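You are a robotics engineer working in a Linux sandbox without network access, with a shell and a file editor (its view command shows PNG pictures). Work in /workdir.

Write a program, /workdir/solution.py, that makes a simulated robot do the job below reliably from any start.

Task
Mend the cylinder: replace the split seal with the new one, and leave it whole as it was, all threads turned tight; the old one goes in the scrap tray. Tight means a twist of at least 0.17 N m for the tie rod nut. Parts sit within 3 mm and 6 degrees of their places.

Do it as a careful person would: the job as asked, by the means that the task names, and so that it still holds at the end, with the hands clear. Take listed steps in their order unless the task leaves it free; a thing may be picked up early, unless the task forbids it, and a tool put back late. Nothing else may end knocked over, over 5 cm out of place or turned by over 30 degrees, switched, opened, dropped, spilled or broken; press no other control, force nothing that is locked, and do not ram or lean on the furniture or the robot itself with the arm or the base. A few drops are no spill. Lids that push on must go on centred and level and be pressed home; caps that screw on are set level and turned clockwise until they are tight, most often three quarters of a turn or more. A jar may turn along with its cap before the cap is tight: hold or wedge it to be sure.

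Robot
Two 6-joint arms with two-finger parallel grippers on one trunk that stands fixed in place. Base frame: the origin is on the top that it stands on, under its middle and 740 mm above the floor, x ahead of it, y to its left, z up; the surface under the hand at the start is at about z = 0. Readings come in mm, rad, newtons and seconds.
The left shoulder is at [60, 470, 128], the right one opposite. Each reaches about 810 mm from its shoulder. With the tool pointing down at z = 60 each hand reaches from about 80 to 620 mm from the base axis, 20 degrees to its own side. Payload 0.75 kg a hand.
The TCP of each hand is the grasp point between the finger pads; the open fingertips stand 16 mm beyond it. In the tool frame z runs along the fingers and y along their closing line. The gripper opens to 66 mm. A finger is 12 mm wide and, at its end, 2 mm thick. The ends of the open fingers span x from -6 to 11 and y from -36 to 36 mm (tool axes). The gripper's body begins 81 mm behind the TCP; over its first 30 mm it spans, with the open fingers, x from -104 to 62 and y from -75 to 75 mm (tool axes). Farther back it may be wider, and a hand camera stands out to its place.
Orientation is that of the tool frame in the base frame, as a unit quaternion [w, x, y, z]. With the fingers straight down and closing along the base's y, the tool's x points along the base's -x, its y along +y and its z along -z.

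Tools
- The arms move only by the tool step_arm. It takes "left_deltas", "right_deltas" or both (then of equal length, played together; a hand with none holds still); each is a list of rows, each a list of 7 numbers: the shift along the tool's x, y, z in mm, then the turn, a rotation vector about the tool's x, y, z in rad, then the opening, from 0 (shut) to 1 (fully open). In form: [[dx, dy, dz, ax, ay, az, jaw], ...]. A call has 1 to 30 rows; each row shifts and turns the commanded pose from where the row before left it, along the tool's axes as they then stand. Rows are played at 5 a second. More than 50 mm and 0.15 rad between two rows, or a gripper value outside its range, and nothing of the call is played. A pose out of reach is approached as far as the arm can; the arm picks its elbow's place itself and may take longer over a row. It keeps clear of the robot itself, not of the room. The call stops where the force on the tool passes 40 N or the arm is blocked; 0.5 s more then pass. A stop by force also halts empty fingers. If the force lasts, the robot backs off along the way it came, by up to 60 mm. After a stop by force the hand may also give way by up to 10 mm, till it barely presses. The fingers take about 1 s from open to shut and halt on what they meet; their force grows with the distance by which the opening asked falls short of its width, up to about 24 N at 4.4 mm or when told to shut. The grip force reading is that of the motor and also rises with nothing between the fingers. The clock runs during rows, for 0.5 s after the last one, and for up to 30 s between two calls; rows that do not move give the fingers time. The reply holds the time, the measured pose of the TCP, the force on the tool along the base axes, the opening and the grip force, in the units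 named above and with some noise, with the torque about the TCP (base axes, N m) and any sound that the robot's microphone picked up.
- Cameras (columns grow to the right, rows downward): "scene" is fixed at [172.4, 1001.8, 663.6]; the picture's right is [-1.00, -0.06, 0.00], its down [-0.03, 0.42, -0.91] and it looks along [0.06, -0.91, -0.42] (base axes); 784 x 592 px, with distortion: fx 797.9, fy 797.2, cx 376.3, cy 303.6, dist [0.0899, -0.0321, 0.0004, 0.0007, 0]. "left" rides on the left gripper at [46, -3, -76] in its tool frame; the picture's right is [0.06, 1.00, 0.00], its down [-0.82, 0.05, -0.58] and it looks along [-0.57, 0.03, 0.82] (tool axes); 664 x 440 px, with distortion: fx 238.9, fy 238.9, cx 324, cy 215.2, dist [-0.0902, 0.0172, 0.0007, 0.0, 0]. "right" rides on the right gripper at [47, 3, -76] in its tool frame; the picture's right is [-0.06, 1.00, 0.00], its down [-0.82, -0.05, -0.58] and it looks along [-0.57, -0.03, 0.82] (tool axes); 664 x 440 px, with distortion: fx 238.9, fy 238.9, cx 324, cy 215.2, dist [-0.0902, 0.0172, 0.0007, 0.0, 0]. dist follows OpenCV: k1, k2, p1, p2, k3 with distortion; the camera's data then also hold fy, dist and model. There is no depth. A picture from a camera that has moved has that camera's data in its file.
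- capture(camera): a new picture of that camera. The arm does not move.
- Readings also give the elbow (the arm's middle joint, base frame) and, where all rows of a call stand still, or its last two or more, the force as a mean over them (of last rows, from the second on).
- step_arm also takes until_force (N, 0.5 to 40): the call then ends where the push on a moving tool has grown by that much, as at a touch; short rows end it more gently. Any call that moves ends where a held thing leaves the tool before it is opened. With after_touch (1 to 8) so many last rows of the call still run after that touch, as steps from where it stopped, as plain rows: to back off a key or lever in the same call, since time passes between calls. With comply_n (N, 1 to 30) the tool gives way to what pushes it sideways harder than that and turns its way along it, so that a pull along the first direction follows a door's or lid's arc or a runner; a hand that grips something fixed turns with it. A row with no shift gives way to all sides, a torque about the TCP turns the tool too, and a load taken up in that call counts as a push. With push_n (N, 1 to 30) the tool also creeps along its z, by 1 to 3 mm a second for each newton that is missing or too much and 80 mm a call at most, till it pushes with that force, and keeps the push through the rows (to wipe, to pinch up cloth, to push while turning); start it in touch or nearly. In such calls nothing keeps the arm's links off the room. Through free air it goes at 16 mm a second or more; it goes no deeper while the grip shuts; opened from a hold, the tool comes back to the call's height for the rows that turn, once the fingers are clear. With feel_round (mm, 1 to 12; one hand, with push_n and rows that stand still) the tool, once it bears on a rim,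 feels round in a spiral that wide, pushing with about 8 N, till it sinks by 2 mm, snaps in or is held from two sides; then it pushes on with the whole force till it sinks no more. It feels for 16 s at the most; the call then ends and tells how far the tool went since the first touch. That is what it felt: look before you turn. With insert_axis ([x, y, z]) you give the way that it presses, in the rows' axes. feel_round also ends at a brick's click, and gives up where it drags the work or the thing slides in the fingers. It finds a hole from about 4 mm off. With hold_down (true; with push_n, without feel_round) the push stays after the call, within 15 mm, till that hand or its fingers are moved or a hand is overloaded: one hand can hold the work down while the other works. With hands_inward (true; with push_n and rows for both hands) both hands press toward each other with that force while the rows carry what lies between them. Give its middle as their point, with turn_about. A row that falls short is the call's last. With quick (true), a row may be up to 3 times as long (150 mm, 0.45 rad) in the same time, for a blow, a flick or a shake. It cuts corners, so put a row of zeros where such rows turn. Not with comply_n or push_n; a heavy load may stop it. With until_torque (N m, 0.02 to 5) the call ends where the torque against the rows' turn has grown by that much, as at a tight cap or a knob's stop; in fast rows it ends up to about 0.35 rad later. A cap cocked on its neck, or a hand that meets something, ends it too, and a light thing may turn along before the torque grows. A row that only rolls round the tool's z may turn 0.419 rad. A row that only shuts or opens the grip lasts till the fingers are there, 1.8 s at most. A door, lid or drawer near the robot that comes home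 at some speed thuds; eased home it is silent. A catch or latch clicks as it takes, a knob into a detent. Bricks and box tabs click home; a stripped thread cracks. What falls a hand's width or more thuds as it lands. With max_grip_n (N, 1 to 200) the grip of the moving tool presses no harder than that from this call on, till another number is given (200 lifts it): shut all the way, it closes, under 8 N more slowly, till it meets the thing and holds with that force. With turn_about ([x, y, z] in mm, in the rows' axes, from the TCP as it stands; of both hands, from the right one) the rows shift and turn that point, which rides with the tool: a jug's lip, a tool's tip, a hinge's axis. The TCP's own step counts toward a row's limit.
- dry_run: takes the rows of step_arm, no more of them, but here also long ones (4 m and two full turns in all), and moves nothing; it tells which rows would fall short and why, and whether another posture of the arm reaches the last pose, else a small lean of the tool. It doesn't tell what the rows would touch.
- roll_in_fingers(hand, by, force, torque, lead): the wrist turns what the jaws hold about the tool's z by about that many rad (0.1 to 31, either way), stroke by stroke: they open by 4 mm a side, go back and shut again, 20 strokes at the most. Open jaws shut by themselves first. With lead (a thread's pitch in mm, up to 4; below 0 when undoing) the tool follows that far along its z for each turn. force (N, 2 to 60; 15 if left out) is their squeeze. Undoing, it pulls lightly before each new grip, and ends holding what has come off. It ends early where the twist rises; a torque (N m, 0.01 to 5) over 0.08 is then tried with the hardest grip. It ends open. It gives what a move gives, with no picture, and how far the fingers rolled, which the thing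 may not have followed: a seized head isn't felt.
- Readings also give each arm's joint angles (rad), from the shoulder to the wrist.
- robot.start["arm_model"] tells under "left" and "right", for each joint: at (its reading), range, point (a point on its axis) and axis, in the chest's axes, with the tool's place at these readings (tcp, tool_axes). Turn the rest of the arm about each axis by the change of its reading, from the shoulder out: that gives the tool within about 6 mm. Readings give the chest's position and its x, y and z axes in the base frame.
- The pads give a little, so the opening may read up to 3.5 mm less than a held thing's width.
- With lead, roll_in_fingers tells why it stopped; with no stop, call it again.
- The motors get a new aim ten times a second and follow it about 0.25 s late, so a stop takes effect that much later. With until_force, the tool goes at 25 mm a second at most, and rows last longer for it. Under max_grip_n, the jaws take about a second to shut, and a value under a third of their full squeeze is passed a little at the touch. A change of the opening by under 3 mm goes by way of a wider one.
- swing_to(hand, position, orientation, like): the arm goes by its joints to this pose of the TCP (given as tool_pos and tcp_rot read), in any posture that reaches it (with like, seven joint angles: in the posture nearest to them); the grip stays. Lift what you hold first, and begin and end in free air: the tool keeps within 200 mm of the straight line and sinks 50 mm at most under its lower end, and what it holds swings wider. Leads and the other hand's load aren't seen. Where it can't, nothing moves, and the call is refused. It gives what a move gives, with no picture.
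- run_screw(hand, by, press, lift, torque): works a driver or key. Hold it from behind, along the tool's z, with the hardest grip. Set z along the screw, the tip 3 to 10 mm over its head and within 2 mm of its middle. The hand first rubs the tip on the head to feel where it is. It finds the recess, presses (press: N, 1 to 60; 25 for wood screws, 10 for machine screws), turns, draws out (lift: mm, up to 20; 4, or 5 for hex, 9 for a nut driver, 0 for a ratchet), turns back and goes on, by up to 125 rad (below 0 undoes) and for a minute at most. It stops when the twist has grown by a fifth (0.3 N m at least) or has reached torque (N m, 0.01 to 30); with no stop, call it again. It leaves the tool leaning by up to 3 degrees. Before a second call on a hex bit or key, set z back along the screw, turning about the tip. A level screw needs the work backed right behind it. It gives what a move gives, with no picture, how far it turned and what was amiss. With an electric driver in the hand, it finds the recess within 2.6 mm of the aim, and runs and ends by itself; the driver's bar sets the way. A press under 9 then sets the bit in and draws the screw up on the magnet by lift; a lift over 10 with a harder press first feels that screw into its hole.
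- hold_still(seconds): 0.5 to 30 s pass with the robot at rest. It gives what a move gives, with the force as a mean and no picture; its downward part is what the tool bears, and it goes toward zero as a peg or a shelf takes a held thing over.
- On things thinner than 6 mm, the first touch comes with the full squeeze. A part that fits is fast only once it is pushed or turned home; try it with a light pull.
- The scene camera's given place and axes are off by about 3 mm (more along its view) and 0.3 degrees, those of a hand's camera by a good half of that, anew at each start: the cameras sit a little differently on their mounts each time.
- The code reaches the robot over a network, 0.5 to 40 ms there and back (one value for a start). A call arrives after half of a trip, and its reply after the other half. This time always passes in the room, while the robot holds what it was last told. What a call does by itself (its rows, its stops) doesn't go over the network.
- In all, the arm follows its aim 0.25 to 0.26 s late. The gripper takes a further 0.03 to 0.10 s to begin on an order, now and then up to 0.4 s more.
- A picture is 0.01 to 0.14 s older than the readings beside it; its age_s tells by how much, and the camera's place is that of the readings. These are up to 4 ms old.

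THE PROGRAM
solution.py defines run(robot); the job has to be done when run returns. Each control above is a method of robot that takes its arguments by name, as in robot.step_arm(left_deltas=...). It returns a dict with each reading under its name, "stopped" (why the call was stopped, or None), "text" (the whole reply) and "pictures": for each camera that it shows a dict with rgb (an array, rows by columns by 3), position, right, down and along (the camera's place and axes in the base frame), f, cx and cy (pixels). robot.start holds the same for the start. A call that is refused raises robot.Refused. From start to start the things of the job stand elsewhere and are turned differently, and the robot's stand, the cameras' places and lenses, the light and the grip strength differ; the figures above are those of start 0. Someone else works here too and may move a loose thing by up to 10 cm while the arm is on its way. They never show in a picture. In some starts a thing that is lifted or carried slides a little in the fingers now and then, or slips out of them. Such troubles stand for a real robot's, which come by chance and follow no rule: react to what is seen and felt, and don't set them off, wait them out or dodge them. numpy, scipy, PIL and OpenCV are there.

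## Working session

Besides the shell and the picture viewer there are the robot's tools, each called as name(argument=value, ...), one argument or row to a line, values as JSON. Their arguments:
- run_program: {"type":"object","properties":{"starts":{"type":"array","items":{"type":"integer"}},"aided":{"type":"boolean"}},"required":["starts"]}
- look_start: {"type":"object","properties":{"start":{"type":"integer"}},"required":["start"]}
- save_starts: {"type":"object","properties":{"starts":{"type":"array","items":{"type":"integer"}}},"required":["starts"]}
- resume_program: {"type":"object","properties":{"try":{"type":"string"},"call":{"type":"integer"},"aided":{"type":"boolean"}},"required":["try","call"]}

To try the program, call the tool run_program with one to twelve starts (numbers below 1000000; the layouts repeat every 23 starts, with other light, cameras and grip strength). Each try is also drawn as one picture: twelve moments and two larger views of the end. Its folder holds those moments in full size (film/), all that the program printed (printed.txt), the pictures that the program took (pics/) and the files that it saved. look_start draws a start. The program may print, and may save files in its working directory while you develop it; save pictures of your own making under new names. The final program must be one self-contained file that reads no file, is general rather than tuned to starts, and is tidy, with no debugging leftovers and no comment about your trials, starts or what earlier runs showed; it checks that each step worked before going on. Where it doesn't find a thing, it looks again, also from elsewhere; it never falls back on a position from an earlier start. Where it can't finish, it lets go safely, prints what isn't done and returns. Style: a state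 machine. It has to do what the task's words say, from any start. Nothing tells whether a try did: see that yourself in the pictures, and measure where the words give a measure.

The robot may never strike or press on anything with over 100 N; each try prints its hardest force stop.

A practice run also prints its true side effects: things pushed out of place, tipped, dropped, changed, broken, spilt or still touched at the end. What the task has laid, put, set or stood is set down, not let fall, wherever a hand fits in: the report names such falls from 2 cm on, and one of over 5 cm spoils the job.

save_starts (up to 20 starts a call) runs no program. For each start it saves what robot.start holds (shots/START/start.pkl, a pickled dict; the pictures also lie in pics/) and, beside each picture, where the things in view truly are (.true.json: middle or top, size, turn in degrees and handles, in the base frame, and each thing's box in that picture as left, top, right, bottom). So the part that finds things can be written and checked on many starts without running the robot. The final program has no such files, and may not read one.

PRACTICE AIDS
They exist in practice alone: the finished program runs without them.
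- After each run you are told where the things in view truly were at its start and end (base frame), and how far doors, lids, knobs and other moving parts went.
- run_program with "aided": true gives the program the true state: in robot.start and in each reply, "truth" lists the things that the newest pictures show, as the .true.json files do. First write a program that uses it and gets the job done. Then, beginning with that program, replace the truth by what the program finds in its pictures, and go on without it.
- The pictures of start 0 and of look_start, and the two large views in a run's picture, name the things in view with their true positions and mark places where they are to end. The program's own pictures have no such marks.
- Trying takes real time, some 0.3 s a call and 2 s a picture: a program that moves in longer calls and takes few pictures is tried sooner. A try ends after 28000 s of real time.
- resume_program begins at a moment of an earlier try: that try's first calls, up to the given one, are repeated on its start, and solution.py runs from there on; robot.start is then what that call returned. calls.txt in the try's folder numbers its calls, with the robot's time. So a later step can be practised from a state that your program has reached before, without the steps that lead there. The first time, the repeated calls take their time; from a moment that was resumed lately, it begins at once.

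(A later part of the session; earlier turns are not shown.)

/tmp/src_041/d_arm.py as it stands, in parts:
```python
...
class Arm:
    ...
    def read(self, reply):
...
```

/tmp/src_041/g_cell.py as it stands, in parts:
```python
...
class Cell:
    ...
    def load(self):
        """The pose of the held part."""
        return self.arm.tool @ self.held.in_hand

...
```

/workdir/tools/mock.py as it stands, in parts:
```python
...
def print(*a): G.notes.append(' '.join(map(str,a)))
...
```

```bash
cd /workdir; cat dev/hook.py | cut -c1-260
```

```text
import pickle, os, sys, time, types, io
np.set_printoptions(suppress=True,linewidth=220,precision=1)
LOG=open('log.txt','w',buffering=1)
def log(*a): print(*a,file=LOG)
DEG=np.array([1,1,1,57.3,57.3,57.3])
RESUME=None
class Spy:
    def __init__(s,robot,n=0): s.r=robot; s.n=n; s.start=robot.start; s.Refused=robot.Refused; s.truth=robot.start.get('truth'); s.t=0; s.calls=open('replies.txt','w',buffering=1); s.pic=None
    def __getattr__(s,k):
        if k.startswith('__'): raise AttributeError(k)
        def f(**kw):
            s.n+=1; r=getattr(s.r,k)(**kw)
            if k=='capture': s.truth=r.get('truth'); s.pic=r['pictures'][kw['camera']]
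            s.t=r.get('time_s',s.t); side='left' if 'left_deltas' in kw or kw.get('hand')=='left' else 'right'
            extra=[l for l in r['text'].split('\n') if not l.startswith(('left_','right_','chest','time_s','left joints','right joints','stops so far'))]
            if k!='capture' and extra: log('   !',s.n,[e[:150] for e in extra])
            print(s.n,s.t,k,{a:(b if not a.endswith('deltas') else len(b)) for a,b in kw.items()},side,*([r.get(side+x) for x in ('_tool_pos','_ft_force','_moment','_width','_grasp_force')] if k!='capture' else []),file=s.calls)
            return r
        return f
    def true(s,name,near=None):
        L=[t for t in s.truth or [] if name in t['name'] and 'centre' in t]
        if near is not None: L=sorted(L,key=lambda t:np.linalg.norm(np.array(t['centre'])-near))[:1]
        return [(t['centre'][:2],t['foot_top_z'],t['yaw'],t['tilt']) for t in L]
KINDS={k:v for k,v in list(globals().items()) if k.endswith('_KIND')}
def register():
    G=register.__globals__
    class M(types.ModuleType):
        def __getattr__(s,k):
            try: return G[k]
            except KeyError: raise AttributeError(k)
    sys.modules[G['__name__']]=M(G['__name__'])
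class P(pickle.Pickler):
    def persistent_id(s,o):
        if isinstance(o,Spy): return 'robot'
        if isinstance(o,Kind): return next(k for k,v in KINDS.items() if v is o)
        if isinstance(o,Enum): return f'{type(o).__name__}.{o.name}'
class U(pickle.Unpickler):
    def persistent_load(s,k): return R if k=='robot' else eval(k)
    def find_class(s,m,n): return globals()[n] if n in ('Job','Cell','Planner','Part','Arm','Chain','PoseError','Room') else super().find_class(m,n)
def dump(o,name):
    import gzip
    with gzip.open(name,'wb',1) as f: P(f).dump(o)
def undump(name):
    import gzip
    return U(gzip.open(name,'rb')).load()
def tname(p): return p.name if p.kind is not NUT_KIND else 'nut'
def wrap(cls,name):
    def deco(f):
        old=getattr(cls,name); setattr(cls,name,lambda *a,**k: f(old,*a,**k))
    return deco
def shift(cell): return getattr(cell,'shift',np.zeros(3))
def world(cell,T): return np.r_[T[:3,3]+shift(cell),np.degrees([yaw_of(T),lean_of(T)])]
@wrap(Job,'step')
def _(old,job,state):
    for a in job.cell.arms: a.reply=None
    job.cell.fixtures.field=None
    dump((job,state),f'state{R.n}.pkl') if state is not State.CHOOSE else None
    if state is not State.CHOOSE: log(f'== {state.name} {job.part and job.part.name} call {R.n} t {R.t} cpu {time.process_time():.0f}')
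    n=len(job.failures); new=old(job,state)
    if len(job.failures)>n: log('   FAILED ->',new.name)
    return new
_print=print
def print(*a,**k):
    if 'file' not in k: _print('   PRINT',*a,file=LOG)
    _print(*a,**k)
@wrap(Cell,'see_cylinder')
def _(old,cell,view):
    ok=old(cell,view); t=R.true('piston rod')
    if ok and t: cell.shift=np.r_[np.array(t[0][0])-cell.cylinder[:2,3],0]
    log('  cylinder',ok and cell.cylinder[:3,3],ok and np.degrees(yaw_of(cell.cylinder)),t); return ok
FITS=[]
_Fit=Fit.__init__
def _init(s,*a,**k): _Fit(s,*a,**k); FITS.append(s)
Fit.__init__=_init
def fits():
    r=' '.join(f'{f.support:.2f}/{f.count}' for f in FITS) if len(FITS)<5 else ' '.join(f'{f.support*100:.0f}' for f in FITS[:-1])+f' {FITS[-1].support:.2f}/{FITS[-1].count}'; FITS.clear(); return r
@wrap(Cell,'sight')
def _(old,cell,*a,**k):
    t=cell.arm.tool; FITS.clear(); p=cell.held; h=p and p.in_hand
    try: return old(cell,*a,**k)
    finally:
        a_=cell.arm
        log('  sight',R.n,a_.side[0],fits(),'fix',difference(a_.tool,t)*DEG,'at',a_.tool[:3,3]+shift(cell),*(('load',world(cell,cell.load),'slid',difference(p.in_hand,h)*DEG,R.true(tname(p),cell.load[:3,3])) if p else ()))
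        pic=dict(R.pic); pic['rgb']=cv2.imencode('.png',np.asarray(pic['rgb']))[1]
        pickle.dump((pic,a_.tool@a_.mount,a_.tool,a_.opening,cell.cylinder,[(q.name,q.where.name,q.pose if q is not p else cell.load) for q in cell.parts],R.truth),open(f'view{R.n}.pkl','wb'))
@wrap(Cell,'see_standing')
def _(old,cell,views,part,reach):
    FITS.clear(); ok=old(cell,views,part,reach); log('  standing',part.name,ok,fits(),world(cell,part.pose),R.true(tname(part),part.pose[:3,3]),part.port); return ok
@wrap(Cell,'see_mounted')
def _(old,cell,view,part,*a):
    FITS.clear(); r=old(cell,view,part,*a); FF=FITS[:]; log('  mounted',part.name,fits(),r,'rise %.1f'%part.rise,difference(max(FF,key=lambda f:f.support).pose,part.home)*DEG,R.true(tname(part),part.home[:3,3]),R.true('piston rod')); return r
@wrap(Cell,'see_tray')
def _(old,cell,*a):
    ok=old(cell,*a); log('  tray',ok,ok and world(cell,cell.tray),R.true('tray')); return ok
@wrap(Cell,'see_in_tray')
def _(old,cell,*a):
    FITS.clear(); ok=old(cell,*a); log('  in tray',ok,fits(),R.true('split'),R.true('tray')); return ok
@wrap(Cell,'travel')
def _(old,cell,goal):
    n=R.n; old(cell,goal); log('  travel',cell.arm.side[0],n,R.n,goal[:3,3]+shift(cell),'heading %.0f'%np.degrees(yaw_of(goal)),'q',np.round(cell.arm.angles,2).tolist(),'miss',difference(cell.arm.tool,goal)[:3])
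@wrap(Arm,'settle')
def _(old,arm,goal,point=(0,0,0),*a,**k):
    n=R.n; ok=old(arm,goal,point,*a,**k); log('  settle',ok,R.n-n,difference(arm.tool@pose(point),goal@pose(point))*DEG); return ok
@wrap(Arm,'move')
def _(old,arm,goal,*a,**k):
    try: old(arm,goal,*a,**k)
    finally:
        if k.get('touching'): log('  move',R.n,'z %.1f'%goal[2,3],'miss',difference(arm.tool,goal)*DEG,'F',arm.force)
@wrap(Arm,'roll')
def _(old,arm,angle,*a,**k):
    r=old(arm,angle,*a,**k)
    if arm.jaw==0: log('  roll',R.n,'%.2f %.2f M %.2f w %.1f g %.1f'%(angle,r,arm.moment[2],arm.opening,arm.grip_force),arm.tool[:3,3])
    return r
@wrap(Cell,'take')
def _(old,cell,part):
    try: old(cell,part)
    finally: log('  take',R.n,cell.arm.opening,cell.arm.grip_force,part.in_hand is not None and apply(part.in_hand,Z*part.kind.contact))
@wrap(Arm,'read')
def _(old,arm,reply):
    arm.grip_force=float(reply[arm.side+'_grasp_force']); arm.reply=reply; return old(arm,reply)
Job.distrust_grip=False; Job.vain_searches=0
def run(robot):
    global R
    register()
    if 'left' in robot.start.get('pictures',{}) and 'right' in robot.start.get('pictures',{}):
        R=Spy(robot); Job(R).run()
    else:
        name,n,*stop=next(l for l in open('/workdir/dev/resume.txt') if l.split()[0].split('start')[-1]==os.getcwd().split('start')[-1]).split(); R=Spy(robot,int(n)); job,state=undump(f'/workdir/runs/{name}/state{n}.pkl')
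        for _ in range(job.STEPS):
            state=job.step(state)
            if state is State.DONE or stop and state.name==stop[0] and stop[1] in job.part.name: break
    log('END',R.n,R.t,time.process_time())
```

```bash
cd /workdir; cat > tools/yaws.py <<'EOF'
import glob,pickle,re
for d in sorted(glob.glob('/workdir/runs/0[34][25-80]_start*')):
    try: L=open(d+'/log.txt').read()
    except FileNotFoundError: continue
    if 'whole and tight' not in L: continue
    v=max(glob.glob(d+'/view*.pkl'),key=lambda f:int(re.findall(r'view(\d+)',f)[0])); T=pickle.load(open(v,'rb'))[-1]
    nuts=[t for t in T if t['name']=='tie rod nut' and 'centre' in t]
    last=[max(map(float,re.findall(r' M (-?[\d.]+)',b))) for b in L.split('== ') if b.startswith('TIGHTEN') and ' M ' in b][-4:]
    fet=[len(re.findall(f'== FETCH {k} nut',L)) for k in('first','second','third','fourth')]
    print(d[14:],[(round(t['yaw'])%360,t['foot_top_z'][0]) for t in nuts],'last',last,'fetches',fet)
EOF
python3 tools/yaws.py
```

```text
036_start161 [(101, 132.0), (22, 132.0), (150, 132.0), (211, 132.0)] last [0.34, 0.35, 0.38, 0.36] fetches [1, 1, 1, 1]
036_start163 [(124, 132.0), (109, 132.0), (178, 132.0), (175, 132.0)] last [0.39, 0.34, 0.35, 0.37] fetches [1, 1, 1, 1]
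036_start164 [(190, 132.0), (181, 132.0), (173, 132.0), (302, 132.0)] last [0.33, 0.4, 0.32, 0.35] fetches [1, 1, 1, 1]
036_start165 [(189, 132.0), (181, 132.0), (111, 132.0), (123, 132.0)] last [0.41, 0.39, 0.44, 0.4] fetches [1, 1, 1, 1]
036_start166 [(182, 132.0), (178, 132.0), (167, 132.0), (171, 132.0)] last [0.3, 0.37, 0.43, 0.54] fetches [1, 1, 1, 1]
036_start167 [(166, 132.0), (358, 132.0), (180, 132.0), (208, 132.0)] last [0.36, 0.32, 0.33, 0.37] fetches [1, 1, 1, 1]
036_start169 [(198, 132.0), (159, 132.0), (178, 132.0), (204, 132.0)] last [0.51, 0.5, 0.31, 0.36] fetches [1, 1, 1, 1]
036_start170 [(123, 132.0), (251, 132.0), (251, 132.0), (179, 132.0)] last [0.33, 0.31, 0.38, 0.36] fetches [1, 1, 1, 1]
036_start171 [(188, 132.0), (100, 132.0), (210, 132.0), (120, 132.0)] last [0.46, 0.41, 0.41, 0.58] fetches [1, 1, 1, 1]
036_start172 [(76, 132.0), (135, 132.0), (326, 132.0), (121, 132.0)] last [0.35, 0.33, 0.36, 0.41] fetches [1, 3, 1, 1]
037_start184 [(249, 132.0), (138, 132.0), (255, 132.0), (254, 132.0)] last [0.36, 0.33, 0.34, 0.35] fetches [2, 0, 0, 0]
037_start185 [(249, 132.0), (163, 132.0), (256, 132.0), (254, 132.0)] last [0.42, 0.43, 0.44, 0.28] fetches [2, 0, 0, 0]
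038_start230 [(170, 132.0), (198, 132.0), (117, 132.0), (181, 132.0)] last [0.52, 0.49, 0.39, 0.47] fetches [1, 1, 1, 1]
038_start231 [(119, 132.0), (114, 132.0), (159, 132.0), (175, 132.0)] last [0.66, 0.49, 0.34, 0.37] fetches [1, 1, 1, 1]
038_start232 [(236, 132.0), (98, 132.0), (166, 132.0), (177, 132.0)] last [0.29, 0.31, 0.33, 0.31] fetches [3, 1, 1, 1]
038_start233 [(190, 132.0), (62, 132.0), (124, 132.0), (202, 132.0)] last [0.34, 0.36, 0.41, 0.43] fetches [1, 1, 1, 1]
038_start234 [(152, 132.0), (196, 132.0), (184, 132.0), (130, 132.0)] last [0.34, 0.48, 0.36, 0.38] fetches [1, 1, 1, 1]
038_start235 [(180, 132.0), (129, 132.0), (184, 132.0), (283, 132.0)] last [0.32, 0.5, 0.33, 0.33] fetches [1, 1, 1, 1]
038_start236 [(183, 132.0), (171, 132.0), (105, 132.0), (186, 132.0)] last [0.37, 0.35, 0.32, 0.35] fetches [1, 1, 1, 1]
038_start237 [(163, 132.0), (120, 132.0), (0, 132.0), (159, 132.0)] last [0.36, 0.37, 0.58, 0.36] fetches [1, 1, 1, 1]
038_start238 [(159, 132.0), (149, 132.0), (159, 132.0), (148, 132.0)] last [0.38, 0.39, 0.53, 0.3] fetches [1, 1, 1, 1]
038_start239 [(123, 132.0), (193, 132.0), (164, 132.0), (138, 132.0)] last [0.38, 0.37, 0.39, 0.37] fetches [1, 1, 1, 1]
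038_start240 [(106, 132.0), (180, 132.0), (187, 132.0), (180, 132.0)] last [0.39, 0.43, 0.33, 0.44] fetches [1, 1, 1, 1]
038_start241 [(176, 132.0), (156, 132.0), (181, 132.0), (137, 132.0)] last [0.33, 0.48, 0.33, 0.52] fetches [1, 1, 1, 1]
040_start19 [(179, 132.0), (137, 132.0), (200, 132.0), (156, 132.0)] last [0.39, 0.41, 0.35, 0.42] fetches [1, 1, 1, 1]
040_start20 [(214, 132.0), (195, 132.0), (177, 132.0), (177, 132.0)] last [0.47, 0.74, 0.63, 0.33] fetches [1, 1, 1, 1]
```

```bash
cd /workdir; cmp solution.py /tmp/solution_041.py && echo same; df -h /workdir | tail -1
```

```text
same
/dev/vda        252G   12G   71G  14% /
```

run_program(
  starts=[254,255,256,257,258,259,260,261,262,263,264,66],
)

```text
start 254: the program ran to its end; ended at 1421 s after 944 calls; force stops 0; side effects: none; picture: runs/042_start254/film.png
truly, at the start (base frame, mm): piston rod middle [243.0, -100.0, 98.0], turned -90.0 degrees; new seal middle [131.0, -213.0, 7.0], turned 105.0 degrees; cylinder barrel middle [243.0, -100.0, 74.0], turned -90.0 degrees; cylinder head middle [237.0, -100.0, 129.0], turned -90.0 degrees; tie rod nut middle [215.0, -72.0, 143.0], turned -90.0 degrees; tie rod nut middle [271.0, -72.0, 143.0], turned -90.0 degrees; tie rod nut middle [215.0, -128.0, 143.0], turned -90.0 degrees; tie rod nut middle [271.0, -128.0, 143.0], turned -90.0 degrees; scrap tray top [243.0, -390.0, 4.0], turned -90.0 degrees; scrap tray middle [243.0, -390.0, 11.0], turned -90.0 degrees; bellows cup middle [348.0, 445.0, 15.0], turned -90.0 degrees; bellows cup middle [348.0, 510.0, 15.0], turned -90.0 degrees; brass stem nut middle [278.0, 445.0, 7.0], turned -90.0 degrees; brass stem nut middle [278.0, 510.0, 7.0], turned -90.0 degrees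; backing plate middle [206.0, 450.0, 16.0], turned -90.0 degrees; bellows cup middle [348.0, 380.0, 15.0], turned -90.0 degrees
truly, at the end (base frame, mm): piston rod middle [243.0, -100.0, 98.0], turned -90.0 degrees; new seal middle [243.0, -100.0, 57.0], turned -60.0 degrees; cylinder barrel middle [243.0, -100.0, 74.0], turned -90.0 degrees; cylinder head middle [237.0, -100.0, 129.0], turned -90.0 degrees; tie rod nut middle [215.0, -72.0, 143.0], turned 163.0 degrees; tie rod nut middle [271.0, -72.0, 143.0], turned -146.0 degrees; tie rod nut middle [215.0, -128.0, 143.0], turned 174.0 degrees; tie rod nut middle [271.0, -128.0, 143.0], turned -174.0 degrees; split seal middle [241.0, -383.0, 11.0], turned 75.0 degrees; scrap tray top [243.0, -390.0, 4.0], turned -90.0 degrees; backing plate middle [206.0, 450.0, 16.0], turned -90.0 degrees; brass stem nut middle [278.0, 445.0, 7.0], turned -90.0 degrees; brass stem nut middle [278.0, 380.0, 7.0], turned -90.0 degrees; scrap tray middle [243.0, -390.0, 11.0], turned -90.0 degrees; plate rest middle [206.0, 450.0, 6.0], turned -90.0 degrees; bellows cup middle [348.0, 445.0, 15.0], turned -90.0 degrees
Setback: the first nut is not as it was last seen.
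The cylinder has its new seal and is whole and tight; the split seal is in the scrap tray.

start 255: the program ran to its end; ended at 1403 s after 925 calls; force stops 0; side effects: none; picture: runs/042_start255/film.png
truly, at the start (base frame, mm): piston rod middle [243.0, -100.0, 98.0], turned -90.0 degrees; new seal middle [183.0, 10.0, 7.0], turned 108.0 degrees; cylinder barrel middle [243.0, -100.0, 74.0], turned -90.0 degrees; cylinder head middle [237.0, -100.0, 129.0], turned -90.0 degrees; tie rod nut middle [215.0, -72.0, 143.0], turned -90.0 degrees; tie rod nut middle [271.0, -72.0, 143.0], turned -90.0 degrees; tie rod nut middle [215.0, -128.0, 143.0], turned -90.0 degrees; tie rod nut middle [271.0, -128.0, 143.0], turned -90.0 degrees; scrap tray top [206.0, -347.0, 4.0], turned 132.0 degrees; bellows cup middle [348.0, 445.0, 15.0], turned -90.0 degrees; bellows cup middle [348.0, 510.0, 15.0], turned -90.0 degrees; brass stem nut middle [278.0, 445.0, 7.0], turned -90.0 degrees; brass stem nut middle [278.0, 510.0, 7.0], turned -90.0 degrees; backing plate middle [206.0, 450.0, 16.0], turned -90.0 degrees; bellows cup middle [348.0, 380.0, 15.0], turned -90.0 degrees; brass stem nut middle [278.0, 380.0, 7.0], turned -90.0 degrees
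truly, at the end (base frame, mm): piston rod middle [243.0, -100.0, 98.0], turned -90.0 degrees; new seal middle [243.0, -100.0, 57.0], turned 108.0 degrees; cylinder barrel middle [243.0, -100.0, 74.0], turned -90.0 degrees; cylinder head middle [237.0, -100.0, 129.0], turned -90.0 degrees; tie rod nut middle [215.0, -72.0, 143.0], turned -119.0 degrees; tie rod nut middle [271.0, -72.0, 143.0], turned 146.0 degrees; tie rod nut middle [215.0, -128.0, 143.0], turned -177.0 degrees; tie rod nut middle [271.0, -128.0, 143.0], turned 173.0 degrees; split seal middle [206.0, -348.0, 11.0], turned 72.0 degrees; scrap tray top [206.0, -347.0, 4.0], turned 132.0 degrees; backing plate middle [206.0, 450.0, 16.0], turned -90.0 degrees; brass stem nut middle [278.0, 380.0, 7.0], turned -90.0 degrees; brass stem nut middle [278.0, 445.0, 7.0], turned -90.0 degrees; plate rest middle [206.0, 450.0, 6.0], turned -90.0 degrees; bellows cup middle [348.0, 380.0, 15.0], turned -90.0 degrees; bellows cup middle [348.0, 445.0, 15.0], turned -90.0 degrees
The cylinder has its new seal and is whole and tight; the split seal is in the scrap tray.

start 256: the program ran to its end; ended at 1561 s after 1023 calls; force stops 0; side effects: none; picture: runs/042_start256/film.png
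truly, at the start (base frame, mm): piston rod middle [243.0, 0.0, 98.0], turned -90.0 degrees; new seal middle [76.0, -81.0, 7.0], turned 63.0 degrees; cylinder barrel middle [243.0, 0.0, 74.0], turned -90.0 degrees; cylinder head middle [237.0, 0.0, 129.0], turned -90.0 degrees; tie rod nut middle [215.0, 28.0, 143.0], turned -90.0 degrees; tie rod nut middle [271.0, 28.0, 143.0], turned -90.0 degrees; tie rod nut middle [215.0, -28.0, 143.0], turned -90.0 degrees; tie rod nut middle [271.0, -28.0, 143.0], turned -90.0 degrees; scrap tray top [243.0, -290.0, 4.0], turned -90.0 degrees; scrap tray middle [243.0, -290.0, 11.0], turned -90.0 degrees; leaflet middle [537.0, 103.0, 133.0], turned -89.0 degrees; yellow-capped suction cup middle [68.0, -230.0, 22.0], turned -80.0 degrees
truly, at the end (base frame, mm): piston rod middle [243.0, 0.0, 98.0], turned -90.0 degrees; cylinder barrel middle [243.0, 0.0, 74.0], turned -90.0 degrees; cylinder head middle [237.0, 0.0, 129.0], turned -90.0 degrees; tie rod nut middle [215.0, 28.0, 143.0], turned 169.0 degrees; tie rod nut middle [271.0, 28.0, 143.0], turned -161.0 degrees; tie rod nut middle [215.0, -28.0, 143.0], turned 142.0 degrees; tie rod nut middle [271.0, -28.0, 143.0], turned 79.0 degrees; split seal middle [248.0, -293.0, 11.0], turned 84.0 degrees; scrap tray top [243.0, -290.0, 4.0], turned -90.0 degrees; brass stem nut middle [278.0, 480.0, 7.0], turned -90.0 degrees; bellows cup middle [348.0, 480.0, 15.0], turned -90.0 degrees; scrap tray middle [243.0, -290.0, 11.0], turned -90.0 degrees; backing plate middle [206.0, 550.0, 16.0], turned -90.0 degrees; brass stem nut middle [278.0, 545.0, 7.0], turned -90.0 degrees; plate rest middle [206.0, 550.0, 6.0], turned -90.0 degrees; bellows cup middle [348.0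, 545.0, 15.0], turned -90.0 degrees
Setback: stopped in row 2 (right hand): the held thing left the tool; the commanded pose is now the measured one.
Setback: the fingers are 0 mm apart, not on the fourth nut.
Setback: stopped in row 7 (left hand): the held thing left the tool; the commanded pose is now the measured one.
The cylinder has its new seal and is whole and tight; the split seal is in the scrap tray.

start 257: the program ran to its end; ended at 1702 s after 1099 calls; force stops 0; side effects: none; picture: runs/042_start257/film.png
truly, at the start (base frame, mm): piston rod middle [243.0, 0.0, 98.0], turned -90.0 degrees; new seal middle [311.0, -159.0, 7.0], turned 177.0 degrees; cylinder barrel middle [243.0, 0.0, 74.0], turned -90.0 degrees; cylinder head middle [237.0, 0.0, 129.0], turned -90.0 degrees; tie rod nut middle [215.0, 28.0, 143.0], turned -90.0 degrees; tie rod nut middle [271.0, 28.0, 143.0], turned -90.0 degrees; tie rod nut middle [215.0, -28.0, 143.0], turned -90.0 degrees; tie rod nut middle [271.0, -28.0, 143.0], turned -90.0 degrees; scrap tray top [180.0, -187.0, 4.0], turned 7.0 degrees; scrap tray middle [180.0, -187.0, 11.0], turned 7.0 degrees; leaflet middle [517.0, -71.0, 133.0], turned -70.0 degrees; yellow-capped suction cup middle [68.0, -230.0, 22.0], turned -80.0 degrees
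truly, at the end (base frame, mm): piston rod middle [243.0, 0.0, 98.0], turned -91.0 degrees; cylinder barrel middle [243.0, 0.0, 74.0], turned -90.0 degrees; cylinder head middle [237.0, 1.0, 129.0], turned -90.0 degrees; tie rod nut middle [215.0, 28.0, 143.0], turned -167.0 degrees; tie rod nut middle [271.0, 28.0, 143.0], turned 22.0 degrees; tie rod nut middle [215.0, -28.0, 143.0], turned -142.0 degrees; tie rod nut middle [271.0, -28.0, 143.0], turned 164.0 degrees; split seal middle [181.0, -187.0, 11.0], turned -61.0 degrees; scrap tray top [180.0, -187.0, 4.0], turned 7.0 degrees; brass stem nut middle [278.0, 480.0, 7.0], turned -90.0 degrees; bellows cup middle [348.0, 480.0, 15.0], turned -90.0 degrees; backing plate middle [206.0, 550.0, 16.0], turned -90.0 degrees; brass stem nut middle [278.0, 545.0, 7.0], turned -90.0 degrees; plate rest middle [206.0, 550.0, 6.0], turned -90.0 degrees; bellows cup middle [348.0, 545.0, 15.0], turned -90.0 degrees; brass stem nut middle [278.0, 610.0, 7.0], turned -90.0 degrees
Setback: the fingers are 16 mm apart, not on the first nut.
Setback: the fourth nut is not as it was last seen.
Setback: the twist on the first nut has only reached 0.21 N m.
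The cylinder has its new seal and is whole and tight; the split seal is in the scrap tray.

start 258: the program ran to its end; ended at 1543 s after 1039 calls; force stops 0; side effects: none; picture: runs/042_start258/film.png
truly, at the start (base frame, mm): piston rod middle [243.0, -100.0, 98.0], turned -90.0 degrees; new seal middle [356.0, -78.0, 7.0], turned -105.0 degrees; cylinder barrel middle [243.0, -100.0, 74.0], turned -90.0 degrees; cylinder head middle [237.0, -100.0, 129.0], turned -90.0 degrees; tie rod nut middle [215.0, -72.0, 143.0], turned -90.0 degrees; tie rod nut middle [271.0, -72.0, 143.0], turned -90.0 degrees; tie rod nut middle [215.0, -128.0, 143.0], turned -90.0 degrees; tie rod nut middle [271.0, -128.0, 143.0], turned -90.0 degrees; scrap tray top [230.0, -348.0, 4.0], turned -153.0 degrees; bellows cup middle [348.0, 445.0, 15.0], turned -90.0 degrees; bellows cup middle [348.0, 510.0, 15.0], turned -90.0 degrees; brass stem nut middle [278.0, 445.0, 7.0], turned -90.0 degrees; brass stem nut middle [278.0, 510.0, 7.0], turned -90.0 degrees; backing plate middle [206.0, 450.0, 16.0], turned -90.0 degrees; bellows cup middle [348.0, 380.0, 15.0], turned -90.0 degrees; brass stem nut middle [278.0, 380.0, 7.0], turned -90.0 degrees
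truly, at the end (base frame, mm): piston rod middle [243.0, -100.0, 98.0], turned -90.0 degrees; new seal middle [244.0, -100.0, 57.0], turned -117.0 degrees; cylinder barrel middle [243.0, -100.0, 74.0], turned -90.0 degrees; cylinder head middle [237.0, -100.0, 129.0], turned -90.0 degrees; tie rod nut middle [215.0, -72.0, 143.0], turned -71.0 degrees; tie rod nut middle [271.0, -72.0, 143.0], turned 118.0 degrees; tie rod nut middle [215.0, -128.0, 143.0], turned 112.0 degrees; tie rod nut middle [271.0, -128.0, 143.0], turned -165.0 degrees; split seal middle [228.0, -343.0, 11.0], turned -105.0 degrees; scrap tray top [230.0, -348.0, 4.0], turned -153.0 degrees; backing plate middle [206.0, 450.0, 16.0], turned -90.0 degrees; brass stem nut middle [278.0, 380.0, 7.0], turned -90.0 degrees; brass stem nut middle [278.0, 445.0, 7.0], turned -90.0 degrees; bellows cup middle [348.0, 380.0, 15.0], turned -90.0 degrees; bellows cup middle [348.0, 445.0, 15.0], turned -90.0 degrees; plate rest middle [206.0, 450.0, 6.0], turned -90.0 degrees
Setback: the first nut is not as it was last seen.
The cylinder has its new seal and is whole and tight; the split seal is in the scrap tray.

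start 259: the program ran to its end; ended at 1459 s after 993 calls; force stops 0; side effects: none; picture: runs/042_start259/film.png
truly, at the start (base frame, mm): piston rod middle [243.0, -100.0, 98.0], turned -90.0 degrees; new seal middle [76.0, -134.0, 7.0], turned -179.0 degrees; cylinder barrel middle [243.0, -100.0, 74.0], turned -90.0 degrees; cylinder head middle [237.0, -100.0, 129.0], turned -90.0 degrees; tie rod nut middle [215.0, -72.0, 143.0], turned -90.0 degrees; tie rod nut middle [271.0, -72.0, 143.0], turned -90.0 degrees; tie rod nut middle [215.0, -128.0, 143.0], turned -90.0 degrees; tie rod nut middle [271.0, -128.0, 143.0], turned -90.0 degrees; scrap tray top [209.0, -294.0, 4.0], turned 170.0 degrees; bellows cup middle [348.0, 445.0, 15.0], turned -90.0 degrees; bellows cup middle [348.0, 510.0, 15.0], turned -90.0 degrees; brass stem nut middle [278.0, 445.0, 7.0], turned -90.0 degrees; brass stem nut middle [278.0, 510.0, 7.0], turned -90.0 degrees; backing plate middle [206.0, 450.0, 16.0], turned -90.0 degrees; bellows cup middle [348.0, 380.0, 15.0], turned -90.0 degrees; brass stem nut middle [278.0, 380.0, 7.0], turned -90.0 degrees
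truly, at the end (base frame, mm): piston rod middle [243.0, -100.0, 98.0], turned -90.0 degrees; new seal middle [243.0, -100.0, 57.0], turned 16.0 degrees; cylinder barrel middle [243.0, -100.0, 74.0], turned -90.0 degrees; cylinder head middle [237.0, -100.0, 129.0], turned -90.0 degrees; tie rod nut middle [215.0, -72.0, 143.0], turned -176.0 degrees; tie rod nut middle [271.0, -72.0, 143.0], turned 179.0 degrees; tie rod nut middle [215.0, -128.0, 143.0], turned 174.0 degrees; tie rod nut middle [271.0, -128.0, 143.0], turned -150.0 degrees; split seal middle [210.0, -295.0, 11.0], turned -92.0 degrees; scrap tray top [209.0, -294.0, 4.0], turned 169.0 degrees; backing plate middle [206.0, 450.0, 16.0], turned -90.0 degrees; brass stem nut middle [278.0, 380.0, 7.0], turned -90.0 degrees; brass stem nut middle [278.0, 445.0, 7.0], turned -90.0 degrees; plate rest middle [206.0, 450.0, 6.0], turned -90.0 degrees; bellows cup middle [348.0, 380.0, 15.0], turned -90.0 degrees; bellows cup middle [348.0, 445.0, 15.0], turned -90.0 degrees
The cylinder has its new seal and is whole and tight; the split seal is in the scrap tray.

start 260: the program ran to its end; ended at 1472 s after 983 calls; force stops 0; side effects: none; picture: runs/042_start260/film.png
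truly, at the start (base frame, mm): piston rod middle [243.0, -100.0, 98.0], turned -90.0 degrees; new seal middle [135.0, -40.0, 7.0], turned 106.0 degrees; cylinder barrel middle [243.0, -100.0, 74.0], turned -90.0 degrees; cylinder head middle [237.0, -100.0, 129.0], turned -90.0 degrees; tie rod nut middle [215.0, -72.0, 143.0], turned -90.0 degrees; tie rod nut middle [271.0, -72.0, 143.0], turned -90.0 degrees; tie rod nut middle [215.0, -128.0, 143.0], turned -90.0 degrees; tie rod nut middle [271.0, -128.0, 143.0], turned -90.0 degrees; scrap tray top [203.0, -309.0, 4.0], turned -122.0 degrees; bellows cup middle [348.0, 445.0, 15.0], turned -90.0 degrees; bellows cup middle [348.0, 510.0, 15.0], turned -90.0 degrees; bellows cup middle [348.0, 380.0, 15.0], turned -90.0 degrees; brass stem nut middle [278.0, 445.0, 7.0], turned -90.0 degrees; brass stem nut middle [278.0, 510.0, 7.0], turned -90.0 degrees; brass stem nut middle [278.0, 380.0, 7.0], turned -90.0 degrees; scrap tray middle [203.0, -309.0, 11.0], turned -122.0 degrees
truly, at the end (base frame, mm): piston rod middle [243.0, -100.0, 98.0], turned -90.0 degrees; new seal middle [243.0, -100.0, 57.0], turned 152.0 degrees; cylinder barrel middle [243.0, -100.0, 74.0], turned -90.0 degrees; cylinder head middle [237.0, -100.0, 129.0], turned -90.0 degrees; tie rod nut middle [215.0, -72.0, 143.0], turned 152.0 degrees; tie rod nut middle [271.0, -72.0, 143.0], turned 122.0 degrees; tie rod nut middle [215.0, -128.0, 143.0], turned -35.0 degrees; tie rod nut middle [271.0, -128.0, 143.0], turned 176.0 degrees; split seal middle [204.0, -310.0, 11.0], turned 89.0 degrees; scrap tray top [203.0, -309.0, 4.0], turned -122.0 degrees; backing plate middle [206.0, 450.0, 16.0], turned -90.0 degrees; brass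 stem nut middle [278.0, 380.0, 7.0], turned -90.0 degrees; brass stem nut middle [278.0, 445.0, 7.0], turned -90.0 degrees; plate rest middle [206.0, 450.0, 6.0], turned -90.0 degrees; bellows cup middle [348.0, 380.0, 15.0], turned -90.0 degrees; bellows cup middle [348.0, 445.0, 15.0], turned -90.0 degrees
Setback: the third nut is not as it was last seen.
The cylinder has its new seal and is whole and tight; the split seal is in the scrap tray.

start 261: the program ran to its end; ended at 1435 s after 937 calls; force stops 0; side effects: none; picture: runs/042_start261/film.png
truly, at the start (base frame, mm): piston rod middle [243.0, -100.0, 98.0], turned -90.0 degrees; new seal middle [102.0, -105.0, 7.0], turned -154.0 degrees; cylinder barrel middle [243.0, -100.0, 74.0], turned -90.0 degrees; cylinder head middle [237.0, -100.0, 129.0], turned -90.0 degrees; tie rod nut middle [215.0, -72.0, 143.0], turned -90.0 degrees; tie rod nut middle [271.0, -72.0, 143.0], turned -90.0 degrees; tie rod nut middle [215.0, -128.0, 143.0], turned -90.0 degrees; tie rod nut middle [271.0, -128.0, 143.0], turned -90.0 degrees; scrap tray top [243.0, -390.0, 4.0], turned -90.0 degrees; bellows cup middle [348.0, 445.0, 15.0], turned -90.0 degrees; bellows cup middle [348.0, 510.0, 15.0], turned -90.0 degrees; brass stem nut middle [278.0, 445.0, 7.0], turned -90.0 degrees; brass stem nut middle [278.0, 510.0, 7.0], turned -90.0 degrees; backing plate middle [206.0, 450.0, 16.0], turned -90.0 degrees; bellows cup middle [348.0, 380.0, 15.0], turned -90.0 degrees; brass stem nut middle [278.0, 380.0, 7.0], turned -90.0 degrees
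truly, at the end (base frame, mm): piston rod middle [243.0, -100.0, 98.0], turned -90.0 degrees; new seal middle [243.0, -100.0, 57.0], turned 56.0 degrees; cylinder barrel middle [243.0, -100.0, 74.0], turned -90.0 degrees; cylinder head middle [237.0, -100.0, 129.0], turned -90.0 degrees; tie rod nut middle [215.0, -72.0, 143.0], turned -178.0 degrees; tie rod nut middle [271.0, -72.0, 143.0], turned 143.0 degrees; tie rod nut middle [215.0, -128.0, 143.0], turned 168.0 degrees; tie rod nut middle [271.0, -128.0, 143.0], turned 149.0 degrees; split seal middle [246.0, -394.0, 11.0], turned -110.0 degrees; scrap tray top [243.0, -390.0, 4.0], turned -90.0 degrees; backing plate middle [206.0, 450.0, 16.0], turned -90.0 degrees; brass stem nut middle [278.0, 380.0, 7.0], turned -90.0 degrees; brass stem nut middle [278.0, 445.0, 7.0], turned -90.0 degrees; scrap tray middle [243.0, -390.0, 11.0], turned -90.0 degrees; bellows cup middle [348.0, 380.0, 15.0], turned -90.0 degrees; plate rest middle [206.0, 450.0, 6.0], turned -90.0 degrees
Setback: the head has left the fingers.
The cylinder has its new seal and is whole and tight; the split seal is in the scrap tray.

start 262: the program ran to its end; ended at 1513 s after 1019 calls; force stops 0; side effects: none; picture: runs/042_start262/film.png
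truly, at the start (base frame, mm): piston rod middle [243.0, -100.0, 98.0], turned -90.0 degrees; new seal middle [59.0, -147.0, 7.0], turned -18.0 degrees; cylinder barrel middle [243.0, -100.0, 74.0], turned -90.0 degrees; cylinder head middle [237.0, -100.0, 129.0], turned -90.0 degrees; tie rod nut middle [215.0, -72.0, 143.0], turned -90.0 degrees; tie rod nut middle [271.0, -72.0, 143.0], turned -90.0 degrees; tie rod nut middle [215.0, -128.0, 143.0], turned -90.0 degrees; tie rod nut middle [271.0, -128.0, 143.0], turned -90.0 degrees; scrap tray top [243.0, -390.0, 4.0], turned -90.0 degrees; bellows cup middle [348.0, 445.0, 15.0], turned -90.0 degrees; bellows cup middle [348.0, 510.0, 15.0], turned -90.0 degrees; brass stem nut middle [278.0, 445.0, 7.0], turned -90.0 degrees; brass stem nut middle [278.0, 510.0, 7.0], turned -90.0 degrees; backing plate middle [206.0, 450.0, 16.0], turned -90.0 degrees; bellows cup middle [348.0, 380.0, 15.0], turned -90.0 degrees; brass stem nut middle [278.0, 380.0, 7.0], turned -90.0 degrees
truly, at the end (base frame, mm): piston rod middle [243.0, -100.0, 98.0], turned -90.0 degrees; cylinder barrel middle [243.0, -100.0, 74.0], turned -90.0 degrees; cylinder head middle [237.0, -100.0, 129.0], turned -90.0 degrees; tie rod nut middle [215.0, -72.0, 143.0], turned -56.0 degrees; tie rod nut middle [271.0, -72.0, 143.0], turned 137.0 degrees; tie rod nut middle [215.0, -128.0, 143.0], turned 113.0 degrees; tie rod nut middle [271.0, -128.0, 143.0], turned -165.0 degrees; split seal middle [239.0, -386.0, 11.0], turned 59.0 degrees; scrap tray top [243.0, -390.0, 4.0], turned -90.0 degrees; backing plate middle [206.0, 450.0, 16.0], turned -90.0 degrees; brass stem nut middle [278.0, 380.0, 7.0], turned -90.0 degrees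; brass stem nut middle [278.0, 445.0, 7.0], turned -90.0 degrees; scrap tray middle [243.0, -390.0, 11.0], turned -90.0 degrees; plate rest middle [206.0, 450.0, 6.0], turned -90.0 degrees; bellows cup middle [348.0, 380.0, 15.0], turned -90.0 degrees; bellows cup middle [348.0, 445.0, 15.0], turned -90.0 degrees
Setback: the barrel has left the fingers.
Setback: the third nut is not as it was last seen.
Setback: the third nut is not as it was last seen.
The cylinder has its new seal and is whole and tight; the split seal is in the scrap tray.

start 263: the program ran to its end; ended at 1596 s after 1059 calls; force stops 0; side effects: none; picture: runs/042_start263/film.png
truly, at the start (base frame, mm): piston rod middle [243.0, 0.0, 98.0], turned -90.0 degrees; new seal middle [132.0, -129.0, 7.0], turned -86.0 degrees; cylinder barrel middle [243.0, 0.0, 74.0], turned -90.0 degrees; cylinder head middle [237.0, 0.0, 129.0], turned -90.0 degrees; tie rod nut middle [215.0, 28.0, 143.0], turned -90.0 degrees; tie rod nut middle [271.0, 28.0, 143.0], turned -90.0 degrees; tie rod nut middle [215.0, -28.0, 143.0], turned -90.0 degrees; tie rod nut middle [271.0, -28.0, 143.0], turned -90.0 degrees; scrap tray top [243.0, -290.0, 4.0], turned -90.0 degrees; scrap tray middle [243.0, -290.0, 11.0], turned -90.0 degrees; leaflet middle [510.0, 6.0, 133.0], turned -93.0 degrees; yellow-capped suction cup middle [68.0, -230.0, 22.0], turned -80.0 degrees
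truly, at the end (base frame, mm): piston rod middle [243.0, 0.0, 98.0], turned -90.0 degrees; cylinder barrel middle [243.0, 0.0, 74.0], turned -91.0 degrees; cylinder head middle [237.0, -1.0, 129.0], turned -90.0 degrees; tie rod nut middle [215.0, 28.0, 143.0], turned -166.0 degrees; tie rod nut middle [271.0, 28.0, 143.0], turned 122.0 degrees; tie rod nut middle [215.0, -28.0, 143.0], turned 118.0 degrees; tie rod nut middle [271.0, -28.0, 143.0], turned 120.0 degrees; split seal middle [249.0, -289.0, 11.0], turned 87.0 degrees; scrap tray top [243.0, -290.0, 4.0], turned -90.0 degrees; brass stem nut middle [278.0, 480.0, 7.0], turned -90.0 degrees; bellows cup middle [348.0, 480.0, 15.0], turned -90.0 degrees; scrap tray middle [243.0, -290.0, 11.0], turned -90.0 degrees; backing plate middle [206.0, 550.0, 16.0], turned -90.0 degrees; brass stem nut middle [278.0, 545.0, 7.0], turned -90.0 degrees; bellows cup middle [348.0, 545.0, 15.0], turned -90.0 degrees; plate rest middle [206.0, 550.0, 6.0], turned -90.0 degrees
The cylinder has its new seal and is whole and tight; the split seal is in the scrap tray.

start 264: the program ran to its end; ended at 1481 s after 960 calls; force stops 0; side effects: none; picture: runs/042_start264/film.png
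truly, at the start (base frame, mm): piston rod middle [243.0, 0.0, 98.0], turned -90.0 degrees; new seal middle [108.0, -55.0, 7.0], turned -174.0 degrees; cylinder barrel middle [243.0, 0.0, 74.0], turned -90.0 degrees; cylinder head middle [237.0, 0.0, 129.0], turned -90.0 degrees; tie rod nut middle [215.0, 28.0, 143.0], turned -90.0 degrees; tie rod nut middle [271.0, 28.0, 143.0], turned -90.0 degrees; tie rod nut middle [215.0, -28.0, 143.0], turned -90.0 degrees; tie rod nut middle [271.0, -28.0, 143.0], turned -90.0 degrees; scrap tray top [286.0, -146.0, 4.0], turned 92.0 degrees; scrap tray middle [286.0, -146.0, 11.0], turned 92.0 degrees; leaflet middle [531.0, 74.0, 133.0], turned -74.0 degrees; yellow-capped suction cup middle [68.0, -230.0, 22.0], turned -80.0 degrees
truly, at the end (base frame, mm): piston rod middle [243.0, 0.0, 98.0], turned -91.0 degrees; cylinder barrel middle [243.0, 0.0, 74.0], turned -90.0 degrees; cylinder head middle [237.0, 0.0, 129.0], turned -90.0 degrees; tie rod nut middle [215.0, 28.0, 143.0], turned -163.0 degrees; tie rod nut middle [271.0, 28.0, 143.0], turned -166.0 degrees; tie rod nut middle [215.0, -28.0, 143.0], turned 172.0 degrees; tie rod nut middle [271.0, -28.0, 143.0], turned -178.0 degrees; split seal middle [294.0, -149.0, 11.0], turned 134.0 degrees; scrap tray top [286.0, -146.0, 4.0], turned 92.0 degrees; brass stem nut middle [278.0, 480.0, 7.0], turned -90.0 degrees; bellows cup middle [348.0, 480.0, 15.0], turned -90.0 degrees; backing plate middle [206.0, 550.0, 16.0], turned -90.0 degrees; brass stem nut middle [278.0, 545.0, 7.0], turned -90.0 degrees; bellows cup middle [348.0, 545.0, 15.0], turned -90.0 degrees; plate rest middle [206.0, 550.0, 6.0], turned -90.0 degrees; brass stem nut middle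 [278.0, 610.0, 7.0], turned -90.0 degrees
The cylinder has its new seal and is whole and tight; the split seal is in the scrap tray.

start 66: the program ran to its end; ended at 1484 s after 988 calls; force stops 0; side effects: none; picture: runs/042_start66/film.png
truly, at the start (base frame, mm): piston rod middle [243.0, -100.0, 98.0], turned -90.0 degrees; new seal middle [85.0, -84.0, 7.0], turned -135.0 degrees; cylinder barrel middle [243.0, -100.0, 74.0], turned -90.0 degrees; cylinder head middle [237.0, -100.0, 129.0], turned -90.0 degrees; tie rod nut middle [215.0, -72.0, 143.0], turned -90.0 degrees; tie rod nut middle [271.0, -72.0, 143.0], turned -90.0 degrees; tie rod nut middle [215.0, -128.0, 143.0], turned -90.0 degrees; tie rod nut middle [271.0, -128.0, 143.0], turned -90.0 degrees; scrap tray top [221.0, -274.0, 4.0], turned 105.0 degrees; bellows cup middle [348.0, 445.0, 15.0], turned -90.0 degrees; bellows cup middle [348.0, 510.0, 15.0], turned -90.0 degrees; bellows cup middle [348.0, 380.0, 15.0], turned -90.0 degrees; brass stem nut middle [278.0, 445.0, 7.0], turned -90.0 degrees; brass stem nut middle [278.0, 510.0, 7.0], turned -90.0 degrees; brass stem nut middle [278.0, 380.0, 7.0], turned -90.0 degrees; scrap tray middle [221.0, -274.0, 11.0], turned 105.0 degrees
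truly, at the end (base frame, mm): piston rod middle [243.0, -100.0, 98.0], turned -90.0 degrees; cylinder barrel middle [243.0, -100.0, 74.0], turned -90.0 degrees; cylinder head middle [237.0, -100.0, 129.0], turned -90.0 degrees; tie rod nut middle [215.0, -72.0, 143.0], turned 123.0 degrees; tie rod nut middle [271.0, -72.0, 143.0], turned 161.0 degrees; tie rod nut middle [215.0, -128.0, 143.0], turned -176.0 degrees; tie rod nut middle [271.0, -128.0, 143.0], turned 145.0 degrees; split seal middle [224.0, -278.0, 11.0], turned 87.0 degrees; scrap tray top [221.0, -274.0, 4.0], turned 105.0 degrees; backing plate middle [206.0, 450.0, 16.0], turned -90.0 degrees; brass stem nut middle [278.0, 380.0, 7.0], turned -90.0 degrees; brass stem nut middle [278.0, 445.0, 7.0], turned -90.0 degrees; plate rest middle [206.0, 450.0, 6.0], turned -90.0 degrees; bellows cup middle [348.0, 380.0, 15.0], turned -90.0 degrees; bellows cup middle [348.0, 445.0, 15.0], turned -90.0 degrees; brass stem nut middle [278.0, 510.0, 7.0], turned -90.0 degrees
The cylinder has its new seal and is whole and tight; the split seal is in the scrap tray.
```

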